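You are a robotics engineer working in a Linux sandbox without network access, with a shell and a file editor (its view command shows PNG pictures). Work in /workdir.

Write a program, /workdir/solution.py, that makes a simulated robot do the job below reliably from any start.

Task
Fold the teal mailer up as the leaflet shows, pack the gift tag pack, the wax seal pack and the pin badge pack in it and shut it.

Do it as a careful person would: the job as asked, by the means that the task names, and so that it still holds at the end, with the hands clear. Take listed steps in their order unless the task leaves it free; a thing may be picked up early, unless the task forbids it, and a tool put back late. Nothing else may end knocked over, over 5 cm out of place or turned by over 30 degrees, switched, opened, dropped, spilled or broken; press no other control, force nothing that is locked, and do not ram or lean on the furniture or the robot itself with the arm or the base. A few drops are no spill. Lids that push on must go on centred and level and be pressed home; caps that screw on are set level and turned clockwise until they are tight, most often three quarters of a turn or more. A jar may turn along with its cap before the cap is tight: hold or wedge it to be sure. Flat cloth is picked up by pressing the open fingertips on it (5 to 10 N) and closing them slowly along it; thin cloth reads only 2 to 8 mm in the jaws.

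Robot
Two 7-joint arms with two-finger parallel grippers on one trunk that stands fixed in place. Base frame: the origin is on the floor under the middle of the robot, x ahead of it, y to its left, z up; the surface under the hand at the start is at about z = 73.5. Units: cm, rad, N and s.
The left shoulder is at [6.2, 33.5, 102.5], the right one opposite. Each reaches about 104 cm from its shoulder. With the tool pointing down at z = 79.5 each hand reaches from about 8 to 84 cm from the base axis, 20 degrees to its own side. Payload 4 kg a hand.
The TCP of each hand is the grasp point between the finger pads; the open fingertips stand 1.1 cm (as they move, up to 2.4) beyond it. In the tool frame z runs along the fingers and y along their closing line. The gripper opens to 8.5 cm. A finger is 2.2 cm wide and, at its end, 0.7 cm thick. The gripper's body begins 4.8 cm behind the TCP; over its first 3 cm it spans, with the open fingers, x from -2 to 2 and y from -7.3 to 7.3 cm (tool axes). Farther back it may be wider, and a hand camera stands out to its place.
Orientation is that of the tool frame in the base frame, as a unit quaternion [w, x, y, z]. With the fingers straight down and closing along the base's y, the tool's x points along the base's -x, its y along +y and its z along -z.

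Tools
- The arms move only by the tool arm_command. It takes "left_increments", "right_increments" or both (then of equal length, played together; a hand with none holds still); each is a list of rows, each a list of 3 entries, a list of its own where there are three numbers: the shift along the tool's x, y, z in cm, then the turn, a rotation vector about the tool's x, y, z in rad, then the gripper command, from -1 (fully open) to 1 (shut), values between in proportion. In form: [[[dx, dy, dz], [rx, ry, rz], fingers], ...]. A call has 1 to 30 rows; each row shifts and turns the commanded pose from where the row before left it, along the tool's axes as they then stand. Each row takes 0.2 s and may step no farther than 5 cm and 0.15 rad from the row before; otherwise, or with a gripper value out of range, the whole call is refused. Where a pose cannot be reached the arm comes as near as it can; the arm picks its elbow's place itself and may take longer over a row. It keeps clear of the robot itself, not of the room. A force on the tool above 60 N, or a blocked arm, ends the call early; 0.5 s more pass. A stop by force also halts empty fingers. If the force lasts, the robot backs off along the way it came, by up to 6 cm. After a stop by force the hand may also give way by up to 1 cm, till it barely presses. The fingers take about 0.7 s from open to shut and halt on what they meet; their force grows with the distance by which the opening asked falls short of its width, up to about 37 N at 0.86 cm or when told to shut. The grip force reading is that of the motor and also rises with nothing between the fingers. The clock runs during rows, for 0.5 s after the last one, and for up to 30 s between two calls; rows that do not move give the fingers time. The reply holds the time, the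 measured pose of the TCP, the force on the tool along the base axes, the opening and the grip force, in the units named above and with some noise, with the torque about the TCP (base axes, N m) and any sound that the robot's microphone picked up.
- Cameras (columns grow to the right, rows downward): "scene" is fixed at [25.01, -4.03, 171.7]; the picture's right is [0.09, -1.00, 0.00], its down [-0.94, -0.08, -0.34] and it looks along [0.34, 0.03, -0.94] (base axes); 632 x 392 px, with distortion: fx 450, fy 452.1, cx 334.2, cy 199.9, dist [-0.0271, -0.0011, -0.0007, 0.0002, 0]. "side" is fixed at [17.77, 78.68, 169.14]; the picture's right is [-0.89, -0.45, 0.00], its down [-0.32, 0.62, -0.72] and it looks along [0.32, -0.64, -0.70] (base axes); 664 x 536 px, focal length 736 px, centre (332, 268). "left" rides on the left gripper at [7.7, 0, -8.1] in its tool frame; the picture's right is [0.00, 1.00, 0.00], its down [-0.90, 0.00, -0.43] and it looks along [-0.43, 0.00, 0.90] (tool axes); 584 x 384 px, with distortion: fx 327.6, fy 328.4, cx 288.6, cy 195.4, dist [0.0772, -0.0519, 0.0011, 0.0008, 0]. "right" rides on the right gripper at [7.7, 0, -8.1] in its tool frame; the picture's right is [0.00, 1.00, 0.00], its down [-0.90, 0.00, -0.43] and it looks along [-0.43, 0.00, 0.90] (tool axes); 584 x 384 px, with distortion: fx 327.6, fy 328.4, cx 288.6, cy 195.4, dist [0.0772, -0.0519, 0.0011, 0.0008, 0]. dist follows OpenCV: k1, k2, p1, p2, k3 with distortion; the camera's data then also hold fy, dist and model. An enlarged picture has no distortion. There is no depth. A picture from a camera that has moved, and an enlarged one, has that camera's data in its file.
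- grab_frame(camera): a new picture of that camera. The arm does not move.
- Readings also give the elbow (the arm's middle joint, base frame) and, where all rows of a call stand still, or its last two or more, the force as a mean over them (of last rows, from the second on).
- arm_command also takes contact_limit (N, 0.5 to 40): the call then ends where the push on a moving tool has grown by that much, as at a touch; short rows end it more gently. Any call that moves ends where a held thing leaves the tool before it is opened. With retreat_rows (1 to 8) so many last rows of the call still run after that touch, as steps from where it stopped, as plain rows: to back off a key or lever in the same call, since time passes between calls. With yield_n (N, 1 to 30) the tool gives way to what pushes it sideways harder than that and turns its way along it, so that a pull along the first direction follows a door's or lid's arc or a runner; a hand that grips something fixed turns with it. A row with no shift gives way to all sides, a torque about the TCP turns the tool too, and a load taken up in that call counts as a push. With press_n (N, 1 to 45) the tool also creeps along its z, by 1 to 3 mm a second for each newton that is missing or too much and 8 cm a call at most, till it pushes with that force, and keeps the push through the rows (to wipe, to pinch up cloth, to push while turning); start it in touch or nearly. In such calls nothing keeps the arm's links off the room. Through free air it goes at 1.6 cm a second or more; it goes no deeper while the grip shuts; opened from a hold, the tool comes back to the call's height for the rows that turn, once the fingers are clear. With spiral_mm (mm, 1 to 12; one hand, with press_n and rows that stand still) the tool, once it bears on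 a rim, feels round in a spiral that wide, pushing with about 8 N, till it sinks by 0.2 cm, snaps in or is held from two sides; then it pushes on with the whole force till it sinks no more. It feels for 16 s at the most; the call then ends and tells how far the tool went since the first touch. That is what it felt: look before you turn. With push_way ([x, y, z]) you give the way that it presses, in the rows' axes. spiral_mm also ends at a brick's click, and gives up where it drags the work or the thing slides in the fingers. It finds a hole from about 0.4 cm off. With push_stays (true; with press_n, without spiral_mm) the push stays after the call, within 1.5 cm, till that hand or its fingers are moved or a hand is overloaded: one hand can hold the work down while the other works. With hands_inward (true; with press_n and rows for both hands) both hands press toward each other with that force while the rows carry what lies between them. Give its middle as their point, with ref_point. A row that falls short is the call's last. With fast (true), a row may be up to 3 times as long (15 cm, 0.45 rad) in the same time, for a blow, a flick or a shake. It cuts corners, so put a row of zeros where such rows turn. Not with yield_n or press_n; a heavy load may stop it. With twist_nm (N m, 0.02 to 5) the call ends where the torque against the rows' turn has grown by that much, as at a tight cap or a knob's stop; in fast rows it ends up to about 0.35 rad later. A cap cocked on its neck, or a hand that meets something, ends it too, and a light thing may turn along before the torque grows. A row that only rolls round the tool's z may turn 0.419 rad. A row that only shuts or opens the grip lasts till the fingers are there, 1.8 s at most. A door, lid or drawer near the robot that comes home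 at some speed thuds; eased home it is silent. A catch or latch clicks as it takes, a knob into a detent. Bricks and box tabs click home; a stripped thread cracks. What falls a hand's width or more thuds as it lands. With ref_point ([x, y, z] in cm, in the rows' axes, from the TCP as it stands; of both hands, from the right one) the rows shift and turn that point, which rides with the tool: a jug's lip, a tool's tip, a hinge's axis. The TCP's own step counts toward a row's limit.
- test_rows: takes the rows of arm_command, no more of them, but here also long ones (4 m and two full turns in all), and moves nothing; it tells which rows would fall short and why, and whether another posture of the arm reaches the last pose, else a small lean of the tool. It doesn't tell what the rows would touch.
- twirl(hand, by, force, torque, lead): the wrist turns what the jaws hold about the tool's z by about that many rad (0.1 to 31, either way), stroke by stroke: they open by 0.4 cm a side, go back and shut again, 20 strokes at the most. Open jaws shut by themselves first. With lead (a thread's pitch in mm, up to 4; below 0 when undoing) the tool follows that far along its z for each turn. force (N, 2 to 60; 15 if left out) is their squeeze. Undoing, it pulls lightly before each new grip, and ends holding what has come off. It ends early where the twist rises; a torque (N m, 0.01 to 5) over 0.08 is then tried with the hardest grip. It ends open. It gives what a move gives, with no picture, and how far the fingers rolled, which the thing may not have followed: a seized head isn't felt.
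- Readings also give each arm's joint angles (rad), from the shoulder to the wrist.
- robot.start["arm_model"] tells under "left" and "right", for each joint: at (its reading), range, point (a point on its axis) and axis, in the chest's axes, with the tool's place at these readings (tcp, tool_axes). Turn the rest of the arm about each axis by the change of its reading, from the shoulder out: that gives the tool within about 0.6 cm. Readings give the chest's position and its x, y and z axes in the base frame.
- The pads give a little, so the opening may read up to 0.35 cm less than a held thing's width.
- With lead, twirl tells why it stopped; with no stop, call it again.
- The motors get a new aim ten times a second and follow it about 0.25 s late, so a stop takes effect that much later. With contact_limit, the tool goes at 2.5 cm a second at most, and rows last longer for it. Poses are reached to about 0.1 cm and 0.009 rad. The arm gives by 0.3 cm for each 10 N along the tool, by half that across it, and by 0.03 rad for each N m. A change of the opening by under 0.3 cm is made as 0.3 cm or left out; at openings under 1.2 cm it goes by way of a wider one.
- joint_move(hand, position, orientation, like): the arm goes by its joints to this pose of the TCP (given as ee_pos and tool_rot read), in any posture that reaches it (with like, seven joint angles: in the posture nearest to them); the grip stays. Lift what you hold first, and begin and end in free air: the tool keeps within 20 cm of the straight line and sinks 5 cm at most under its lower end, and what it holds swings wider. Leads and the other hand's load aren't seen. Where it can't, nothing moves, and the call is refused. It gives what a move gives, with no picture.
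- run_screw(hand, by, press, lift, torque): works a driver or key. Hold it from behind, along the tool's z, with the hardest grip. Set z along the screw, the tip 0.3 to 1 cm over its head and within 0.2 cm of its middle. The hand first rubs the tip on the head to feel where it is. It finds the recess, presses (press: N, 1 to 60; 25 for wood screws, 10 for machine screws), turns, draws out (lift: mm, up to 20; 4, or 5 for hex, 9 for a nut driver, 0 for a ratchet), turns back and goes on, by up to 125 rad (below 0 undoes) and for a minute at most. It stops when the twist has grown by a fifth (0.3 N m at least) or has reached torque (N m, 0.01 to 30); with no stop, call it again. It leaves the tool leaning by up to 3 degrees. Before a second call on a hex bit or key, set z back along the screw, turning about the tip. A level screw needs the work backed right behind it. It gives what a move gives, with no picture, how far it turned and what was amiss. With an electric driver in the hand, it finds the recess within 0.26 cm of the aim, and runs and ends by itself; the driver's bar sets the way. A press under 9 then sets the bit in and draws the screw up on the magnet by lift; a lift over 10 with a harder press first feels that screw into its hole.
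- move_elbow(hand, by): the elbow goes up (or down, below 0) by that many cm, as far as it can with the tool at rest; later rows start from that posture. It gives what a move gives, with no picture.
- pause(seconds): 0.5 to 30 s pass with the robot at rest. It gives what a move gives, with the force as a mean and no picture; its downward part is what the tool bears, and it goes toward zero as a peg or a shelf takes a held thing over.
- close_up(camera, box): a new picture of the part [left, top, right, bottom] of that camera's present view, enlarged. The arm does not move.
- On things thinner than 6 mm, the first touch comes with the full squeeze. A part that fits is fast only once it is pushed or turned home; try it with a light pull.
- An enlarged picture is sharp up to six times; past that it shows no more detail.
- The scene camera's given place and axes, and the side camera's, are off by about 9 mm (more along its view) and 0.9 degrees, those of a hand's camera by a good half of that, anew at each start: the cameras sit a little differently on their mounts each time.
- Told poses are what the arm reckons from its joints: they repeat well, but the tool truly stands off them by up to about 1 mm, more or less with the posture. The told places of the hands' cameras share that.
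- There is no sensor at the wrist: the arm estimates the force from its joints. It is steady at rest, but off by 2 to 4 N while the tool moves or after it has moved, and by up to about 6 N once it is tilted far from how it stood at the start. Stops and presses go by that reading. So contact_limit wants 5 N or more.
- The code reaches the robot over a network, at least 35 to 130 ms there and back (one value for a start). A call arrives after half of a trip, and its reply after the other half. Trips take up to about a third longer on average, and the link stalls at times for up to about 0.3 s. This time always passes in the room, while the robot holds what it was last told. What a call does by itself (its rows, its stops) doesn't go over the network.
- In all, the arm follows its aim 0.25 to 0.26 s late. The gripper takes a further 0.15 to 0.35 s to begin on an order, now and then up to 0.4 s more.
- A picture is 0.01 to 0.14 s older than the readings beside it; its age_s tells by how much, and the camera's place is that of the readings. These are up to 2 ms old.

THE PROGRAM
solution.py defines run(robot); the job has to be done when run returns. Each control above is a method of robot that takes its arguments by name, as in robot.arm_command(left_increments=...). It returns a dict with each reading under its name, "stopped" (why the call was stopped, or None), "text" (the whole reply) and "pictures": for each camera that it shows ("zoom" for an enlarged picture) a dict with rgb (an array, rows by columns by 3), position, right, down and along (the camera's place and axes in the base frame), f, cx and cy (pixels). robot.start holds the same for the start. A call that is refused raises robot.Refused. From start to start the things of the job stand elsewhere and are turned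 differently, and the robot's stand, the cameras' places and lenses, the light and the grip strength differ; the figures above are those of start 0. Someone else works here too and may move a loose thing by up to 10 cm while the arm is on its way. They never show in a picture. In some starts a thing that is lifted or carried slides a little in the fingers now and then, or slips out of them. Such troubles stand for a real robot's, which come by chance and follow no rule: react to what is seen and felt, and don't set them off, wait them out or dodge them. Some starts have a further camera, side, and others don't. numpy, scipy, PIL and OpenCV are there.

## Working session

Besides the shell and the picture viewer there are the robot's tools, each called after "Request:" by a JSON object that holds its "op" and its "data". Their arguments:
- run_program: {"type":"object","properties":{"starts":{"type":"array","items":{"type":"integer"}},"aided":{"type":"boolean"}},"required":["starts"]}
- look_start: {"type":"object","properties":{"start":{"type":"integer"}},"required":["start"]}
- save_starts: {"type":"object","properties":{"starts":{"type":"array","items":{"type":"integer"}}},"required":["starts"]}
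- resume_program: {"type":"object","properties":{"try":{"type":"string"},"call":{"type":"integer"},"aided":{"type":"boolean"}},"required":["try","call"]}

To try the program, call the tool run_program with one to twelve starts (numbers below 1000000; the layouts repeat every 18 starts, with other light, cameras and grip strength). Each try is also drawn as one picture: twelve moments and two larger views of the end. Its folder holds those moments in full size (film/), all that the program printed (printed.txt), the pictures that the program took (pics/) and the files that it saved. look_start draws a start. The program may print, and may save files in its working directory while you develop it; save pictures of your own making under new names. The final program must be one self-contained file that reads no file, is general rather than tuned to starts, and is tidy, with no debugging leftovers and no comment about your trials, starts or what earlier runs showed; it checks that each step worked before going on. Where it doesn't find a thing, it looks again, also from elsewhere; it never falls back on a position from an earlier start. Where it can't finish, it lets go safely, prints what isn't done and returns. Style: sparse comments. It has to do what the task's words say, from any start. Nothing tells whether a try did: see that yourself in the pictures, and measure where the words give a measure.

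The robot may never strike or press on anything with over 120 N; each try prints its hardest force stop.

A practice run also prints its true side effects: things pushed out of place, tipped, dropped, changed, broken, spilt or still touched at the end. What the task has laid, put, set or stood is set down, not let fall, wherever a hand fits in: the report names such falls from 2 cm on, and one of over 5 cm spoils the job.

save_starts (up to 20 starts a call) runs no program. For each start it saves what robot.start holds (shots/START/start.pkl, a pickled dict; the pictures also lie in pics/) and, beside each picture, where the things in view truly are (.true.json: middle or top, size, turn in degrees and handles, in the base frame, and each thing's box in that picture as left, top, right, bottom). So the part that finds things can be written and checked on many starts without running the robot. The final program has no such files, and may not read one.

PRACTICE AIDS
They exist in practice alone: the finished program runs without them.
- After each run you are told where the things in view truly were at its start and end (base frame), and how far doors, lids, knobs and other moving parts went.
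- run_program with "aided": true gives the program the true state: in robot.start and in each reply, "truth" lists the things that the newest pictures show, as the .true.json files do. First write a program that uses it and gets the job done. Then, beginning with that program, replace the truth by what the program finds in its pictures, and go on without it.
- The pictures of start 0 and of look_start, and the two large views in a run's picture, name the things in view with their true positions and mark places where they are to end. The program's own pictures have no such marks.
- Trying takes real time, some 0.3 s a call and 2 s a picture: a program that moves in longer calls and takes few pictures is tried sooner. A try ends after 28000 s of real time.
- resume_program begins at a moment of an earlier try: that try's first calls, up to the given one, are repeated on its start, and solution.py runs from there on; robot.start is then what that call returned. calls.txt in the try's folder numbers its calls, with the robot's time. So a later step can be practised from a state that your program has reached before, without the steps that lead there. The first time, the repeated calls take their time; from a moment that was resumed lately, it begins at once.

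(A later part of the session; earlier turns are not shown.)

```bash
cd /workdir; ls; ls dev runs; cat dev/core.py dev/dbg.py
```

```text
L
dev
mont.py
pics
runs
shots
solution.py
start0
v
dev:
arm.py
core.py
dbg.py
e.py
e_p1.py
f1.py
lib0.py
loc.py
rect.py
sim.py
t1.py
t2.py
t3.py

runs:
002_start0
003_start0
004_start0
005_start0
006_start0
007_start0
008_start0
009_start0
010_start0
011_start0
012_start18
012_start21
012_start28
013_start21
013_start28
014_start21
015_start3
015_start9
016_start15
016_start9
import numpy as np
import cv2
from scipy.spatial.transform import Rotation

A = np.array
LEFT, RIGHT = 1, -1
HAND = {LEFT: 'left', RIGHT: 'right'}
EX, EY, EZ = np.eye(3)


def sin(deg):
    return np.sin(np.radians(deg))


def cos(deg):
    return np.cos(np.radians(deg))


def unit(v):
    return A(v, float) / np.linalg.norm(v)


def turn(axis, deg):
    return Rotation.from_rotvec(np.radians(deg) * A(axis, float)).as_matrix()


def rotvec(M):
    return Rotation.from_matrix(M).as_rotvec()


def aim(back, camera):
    """Tool frame with the wrist toward `back` and the hand camera toward `camera`."""
    z = -unit(back)
    x = unit(camera - z * (z @ camera))
    return np.c_[x, np.cross(z, x), z]


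def lean(side=0, forward=0, camera=-EX):
    """Tool pointing down, its wrist leaning to +y by `side` and to -x by `forward` degrees."""
    return aim([-sin(forward), sin(side) * cos(forward), cos(side) * cos(forward)], A(camera, float))


def tip_length(width):
    """How far the fingertips stand beyond the TCP."""
    return np.sqrt(5.75 ** 2 - (width / 2 - 0.55) ** 2) - 3.3


class Frame:
    """A place and heading on the table; hand poses are given in it by the fingertips' middle."""

    def __init__(self, origin, yaw=0.0):
        self.o, self.yaw, self.M = A(origin, float), yaw, turn(EZ, yaw)

    def point(self, p):
        return self.o + A(p, float) @ self.M.T

    def local(self, p):
        return (A(p, float) - self.o) @ self.M

    def __call__(self, tip, M, width=0.0):
        M = self.M @ M
        return self.point(tip) - M[:, 2] * tip_length(width), M, width


class Trouble(Exception):
    pass


class Hands:
    """Moves both hands through lists of (position, frame, opening)."""

    def __init__(self, robot):
        self.robot, self.last = robot, robot.start
        self.cmd = {s: self.pose(s) + (8.5 if self.width(s) > 8 else self.width(s),) for s in HAND}

    def pose(self, s):
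        w, x, y, z = self.last[HAND[s] + '_tool_rot']
        return A(self.last[HAND[s] + '_ee_pos'], float), Rotation.from_quat([x, y, z, w]).as_matrix()

    def width(self, s):
        return self.last[HAND[s] + '_width']

    def force(self, s):
        return A(self.last[HAND[s] + '_force'], float)

    def tip(self, s):
        p, M = self.pose(s)
        return p + M[:, 2] * tip_length(self.width(s))

    def off(self, s, goal):
        p, M = self.pose(s)
        return np.linalg.norm(p - goal[0]), np.degrees(np.linalg.norm(rotvec(M.T @ goal[1])))

    def steps(self, paths, speed):
        """Cuts the paths into rows; the hands pass their n-th waypoints together."""
        rows, at = {s: [] for s in paths}, {s: self.cmd[s] for s in paths}
        for i in range(max(map(len, paths.values()))):
            to = {s: path[min(i, len(path) - 1)] for s, path in paths.items()}
            spin = {s: rotvec(at[s][1].T @ to[s][1]) for s in paths}
            n = max(max(np.linalg.norm(to[s][0] - at[s][0]) / speed, np.linalg.norm(spin[s]) / 0.14,
                        abs(to[s][2] - at[s][2]) / 2.2) for s in paths)
            n = max(1, int(np.ceil(n - 1e-3)))
            for s in paths:
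                (p, M, w), (q, _, v) = at[s], to[s]
                rows[s] += [(p + (q - p) * f, M @ Rotation.from_rotvec(spin[s] * f).as_matrix(), w + (v - w) * f)
                            for f in np.arange(1, n + 1) / n]
            at = to
        return rows

    def go(self, paths, speed=3.0, **options):
        """Runs the paths. Returns None, or why they weren't followed to the end."""
        rows = self.steps(paths, speed)
        for a in range(0, len(next(iter(rows.values()))), 30):
            call = {}
            for s in rows:
                call[HAND[s] + '_increments'] = out = []
                for q, N, w in rows[s][a:a + 30]:
                    p, M, _ = self.cmd[s]
                    out.append([(M.T @ (q - p)).tolist(), rotvec(M.T @ N).tolist(),
                                float(np.clip(1 - w / 4.25, -1, 1))])
                    self.cmd[s] = q, N, w
            self.last = self.robot.arm_command(**call, **options)
            why = self.last['stopped']
            if not why and 'press_n' not in options:
                for s in rows:
                    far, askew = self.off(s, self.cmd[s])
                    load = np.linalg.norm(self.force(s))
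                    if far > 0.4 + 0.04 * load or askew > 2 + 0.15 * load:
                        why = f'the {HAND[s]} arm fell short'
            if why or 'press_n' in options:
                for s in rows:
                    self.cmd[s] = self.pose(s) + (self.cmd[s][2],)
            if why:
                return why

    def here(self, s, shift=(0, 0, 0), width=None):
        p, M, w = self.cmd[s]
        return p + shift, M, w if width is None else width
import builtins, pickle
np.set_printoptions(precision=2, suppress=True, linewidth=200)
REAL = 'SIM' not in globals()
if REAL:
    _log = open('log.txt', 'w')
    def print(*a, **k):
        builtins.print(*a, **k, file=_log); _log.flush()
class Tap:
    def __init__(s, r):
        s.r = r; s.start = r.start; s.Refused = r.Refused; s.th = {}; s.n = 0; s.take(r.start); s.all = open('calls_full.txt', 'w')
    def take(s, r):
        s.now = {t['name'].replace('teal mailer ', ''): t for t in r.get('truth', [])}; s.th.update(s.now)
    def __getattr__(s, k):
        def f(**a):
            r = getattr(s.r, k)(**a); s.take(r); s.n += 1
            if REAL:
                s.all.write(f"#{s.n} {k} {r['text']}\n"); s.all.flush()
                extra = [l for l in r['text'].split('\n') if l.strip() and l.split(':')[0] not in r and not l.startswith(('picture', 'truth'))]
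                if extra and k not in ('grab_frame', 'close_up', 'test_rows'): print(f'  #{s.n}', ' '.join(extra)[:260])
            elif r.get('text'): print('  ', r['text'])
            return r
        return f
def short(k): return ''.join(w[0] for w in k.split()) if ' ' in k else k
def show(H, tag, hs=()):
    R = H.robot; m = R.now.get('teal mailer')
    o = f"{tag} #{R.n} t={H.last['t']} " + (f"box {m['centre']} {(m['yaw']+270)%360-180:.0f} t{m['tilt']:.0f} " if m else '')
    o += ' '.join(f"{short(k)}={t['now']:.0f}" for k, t in sorted(R.now.items()) if 'now' in t and abs(t['now']) > 1.5)
    for s in hs:
        e = H.off(s, H.cmd[s]); o += f" |{HAND[s][0]} e{e[0]:.2f},{e[1]:.1f} F{H.force(s).round(0)} w{H.width(s)}"
        if REAL: o += f" q{A(H.last[HAND[s]+'_joint angles'])}"
    print(o)
def truebox(R):
    m = R.th['teal mailer']; return Frame([*m['centre'][:2], 73.5], (m['yaw'] + 270) % 360 - 180)
def snap(R, cam, name=None):
    p = R.grab_frame(camera=cam)['pictures'][cam]
    if name and REAL:
        cv2.imwrite(name + '.png', p['rgb'][..., ::-1]); pickle.dump((p, R.now), open(name + '.pkl', 'wb'))
    return p
```

```bash
cd /workdir; cat dev/f1.py dev/e.py
```

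```text
BACK, FRONT = 1, -1
HALF_X, HALF_Y, EAR_Y = 5.9, 9.33, 9.0


def flank(s, deg):
    return lean(s * deg, 0, [0, -s, 1])


def on_wall(k, angle, h, y, out=0.0):
    """The point `h` up the front or back wall and `out` off its outer face."""
    return A([k * (HALF_X + h * cos(angle) + out * sin(angle)), y, 0.15 + h * sin(angle) - out * cos(angle)])


def press(H, s, force, way=-EZ, rows=3, stay=True):
    H.go({s: [H.here(s)] * rows}, press_n=force, push_stays=stay, push_way=(H.cmd[s][1].T @ unit(way)).tolist())


def hold_side(H, B, s, tilt=0):
    M = flank(s, 40)
    path = [B([HALF_X + 3.75 - 9.05 * cos(a), s * 17.6, 9.05 * sin(a) + 1.0], M, 7.5) for a in np.linspace(tilt + 12, 0, 4)]
    H.go({s: path})
    press(H, s, 35)


def ramp(B, y, edge, up):
    """Pose of a shut hand that carries a card's edge `up` above its fingertips."""
    M = lean(0, 25)
    return B(A([edge[0], y, edge[2]]) + M @ A([1.1, 0, up]), M)


def lift_base(H, B):
    M = flank(LEFT, 55)
    H.go({LEFT: [B([8, 10, 18], lean(20, 0, [-.5, -1, 0])), B([11, 6.5, 10], M)], RIGHT: [ramp(B, 0, [-16, 0, 14], 0)]}, 4.5)
    H.go({LEFT: [B([11, 6.5, 3], M), B([11, 6.5, 1.2], M)]}, 4)
    press(H, LEFT, 25)
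    arc = [ramp(B, 1, [HALF_X - (18.5 - b * b / 7000) * cos(b), 0, 18.3 * sin(b)], 3.0) for b in range(-8, 89, 8)]
    H.go({RIGHT: [ramp(B, 1, [-16, 0, -2.4], 3.0)] + arc}); show(H, 'up', HAND)
    H.go({RIGHT: arc[-2:4:-2] + [ramp(B, -2, [-16, 0, 9], 3.0), ramp(B, -8, [-15, 0, 20], 3.0)]}, 4); show(H, 'down', HAND)
    H.go({LEFT: [H.here(LEFT, [0, 0, 1.5]), B([12, 14, 8], M), B([12, 21, 9], flank(LEFT, 66), 8.5)],
          RIGHT: [H.here(RIGHT), B([-6, -16, 18], lean(-20, 0, [-.3, 1, 0]), 3), B([1.6, -17.6, 11], flank(RIGHT, 40), 7.5)]}, 4.5); show(H, 'air', HAND)


P1 = ((28, 11, 19, 2.6), (28, 11, 11.5, 2.6), (42, 10, 10.5, 1.4), (55, 8, 8.8, 1), (70, 6.2, 7.6, .6), (85, 5.2, 7.2, .3),
      (100, 4.9, 7.2, .4), (115, 5, 7.2, .6), (130, 5.1, 7.2, .8), (140, 5.2, 7.2, .9))


def back_wall(H, B):
    M = flank(LEFT, 66)
    W = [B(on_wall(BACK, *a) - 4.25 * EX, M, 8.5) for a in P1]
    H.go({LEFT: W[:2]}); show(H, 'under', [LEFT])
    H.go({LEFT: W[2:]}); show(H, 'over', HAND)
    press(H, LEFT, 45, B.M @ [-0.15, 0, -1], 8, False); show(H, 'hard', HAND)
    H.go({LEFT: W[-2:5:-1] + [B([6.5, 7.5, 5], M, 8.5), B([6.5, 16, 6], M, 8.5)]}); show(H, 'rest', HAND)


def front_wall(H, B, s):
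    y = -s * 5.5
    arc = [ramp(B, y, on_wall(FRONT, a, 6.7, 0, 0.15), 3.0) for a in (-22, 0, 15, 30, 45, 60)]
    arc += [ramp(B, y, on_wall(FRONT, a, h, 0, 0.15), 0) for a, h in ((75, 4.2), (90, 4.4), (105, 4.6), (122, 4.9), (138, 5.3))]
    H.go({s: [B([-9, s * 12, 14], lean(s * 25, 10, [-.5, -s, 0])), ramp(B, y, [-16, 0, 9], 3.0)]}, 4.5)
    H.go({s: [ramp(B, y, [-16, 0, -2.4], 3.0)] + arc}); show(H, 'over', HAND)
    press(H, s, 45, B.M @ [0.15, 0, -1], 8, False); show(H, 'hard', HAND)
    H.go({s: arc[-2:5:-1] + [ramp(B, y, [-11, 0, 5], 0), ramp(B, y, [-12, 0, 10], 0)]}); show(H, 'rest', HAND)


def flap_poses(B, s, k, hinge, M):
    """Poses for folding a flap that is hinged upright at `hinge` toward the box's middle.

    The working fingertip stands `u` inside the flap's wall and `v` beyond the hinge;
    the other finger keeps `gap` outside the wall."""
    across = M[:, 1] * np.sign(M[0, 1]) * k

    def at(u, v, gap=None):
        tip = A(hinge) + [-k * u, s * (v + 1.1 * abs(M[1, 0])), 0]
        width = 1.3 if gap is None else (u + 0.15 + gap) * abs(across[0]) + max(-v, 0) * abs(across[1])
        return B(tip + across * width / 2, M, width)

    fold = [at(3.3 * sin(a) - 0.3, 3.3 * cos(a), 2.0) for a in (15, 40, 65, 90, 112)]
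    fold += [at(2.6, -2.6, 1.5), at(1.9, -3.5, 0.5)] + [at(0.65, -3.5, 0.1)] * 3
    away = [at(2.8, -3.5, 1.5)] * 2 + [at(4.0, -1, 2.0), at(4.4, 2.5, 2.0)]
    return at, fold, away


def ear(H, B, s, k):
    if k == BACK:
        M = turn(EZ, s * 16) @ flank(s, 66)
        at, fold, away = flap_poses(B, s, k, [6.2, s * EAR_Y, 3.0], M)
        start = [at(-7, 7), at(-7, 1), at(-5.5, 1.2), at(-2.4, 2.8)]
    else:
        M = flank(s, 25)
        at, fold, away = flap_poses(B, s, k, [-6.15, s * EAR_Y, 2.4], M)
        start = [at(-4.6, -4), at(-4.4, -1.5), at(-3.9, 0.8), at(-2.4, 2.6)]
    H.go({s: [(start[0][0] + [0, 0, 6], M, 1.3)]}, 4.5)
    H.go({s: start + fold}); show(H, 'pinched', HAND)
    H.go({s: away + [(away[-1][0] + B.M @ [0, s * 3, 6], M, 5)]}); show(H, 'ear', HAND)
def hinge_frame(R):
    snap(R,'scene'); t=R.th; p=A(t['back wall']['pivot']); yaw=truebox(R).yaw
    return Frame([p[0]-5.9*cos(yaw),p[1]-5.9*sin(yaw),73.5],yaw)
def fix(R,n,a):
    if not REAL: s=R.r; s.m.qpos_spring[s.m.joint(n).qposadr[0]]=np.radians(a); s.peak[s.J.index(n)]=np.radians(a/.58+14.5); s.tick(20)
def run(robot):
    R = Tap(robot); H = Hands(R); B = truebox(R)
    lift_base(H, B); B=hinge_frame(R); hold_side(H,B,RIGHT,27); show(H,'held',HAND)
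    back_wall(H, B); fix(R,'back wall',83); B=hinge_frame(R)
    ear(H,B,LEFT,BACK); B=hinge_frame(R)
    front_wall(H,B,LEFT); fix(R,'front wall',83); B=hinge_frame(R)
    H.go({LEFT:[B([-11,8,13],lean(15,10,[-1,-1,0]))]},4.5)
    ear(H,B,LEFT,FRONT); B=hinge_frame(R)
    H.go({LEFT:[B([0,17.6,6],flank(LEFT,40),7.5)]},4); hold_side(H,B,LEFT)
    H.go({RIGHT:[H.here(RIGHT,[0,0,3]),B([8,-20,9],flank(RIGHT,60),3)]},4)
    ear(H,B,RIGHT,BACK); B=hinge_frame(R)
    H.go({RIGHT:[B([-6,-20,10],flank(RIGHT,45),3)]},4.5)
    ear(H,B,RIGHT,FRONT)
```

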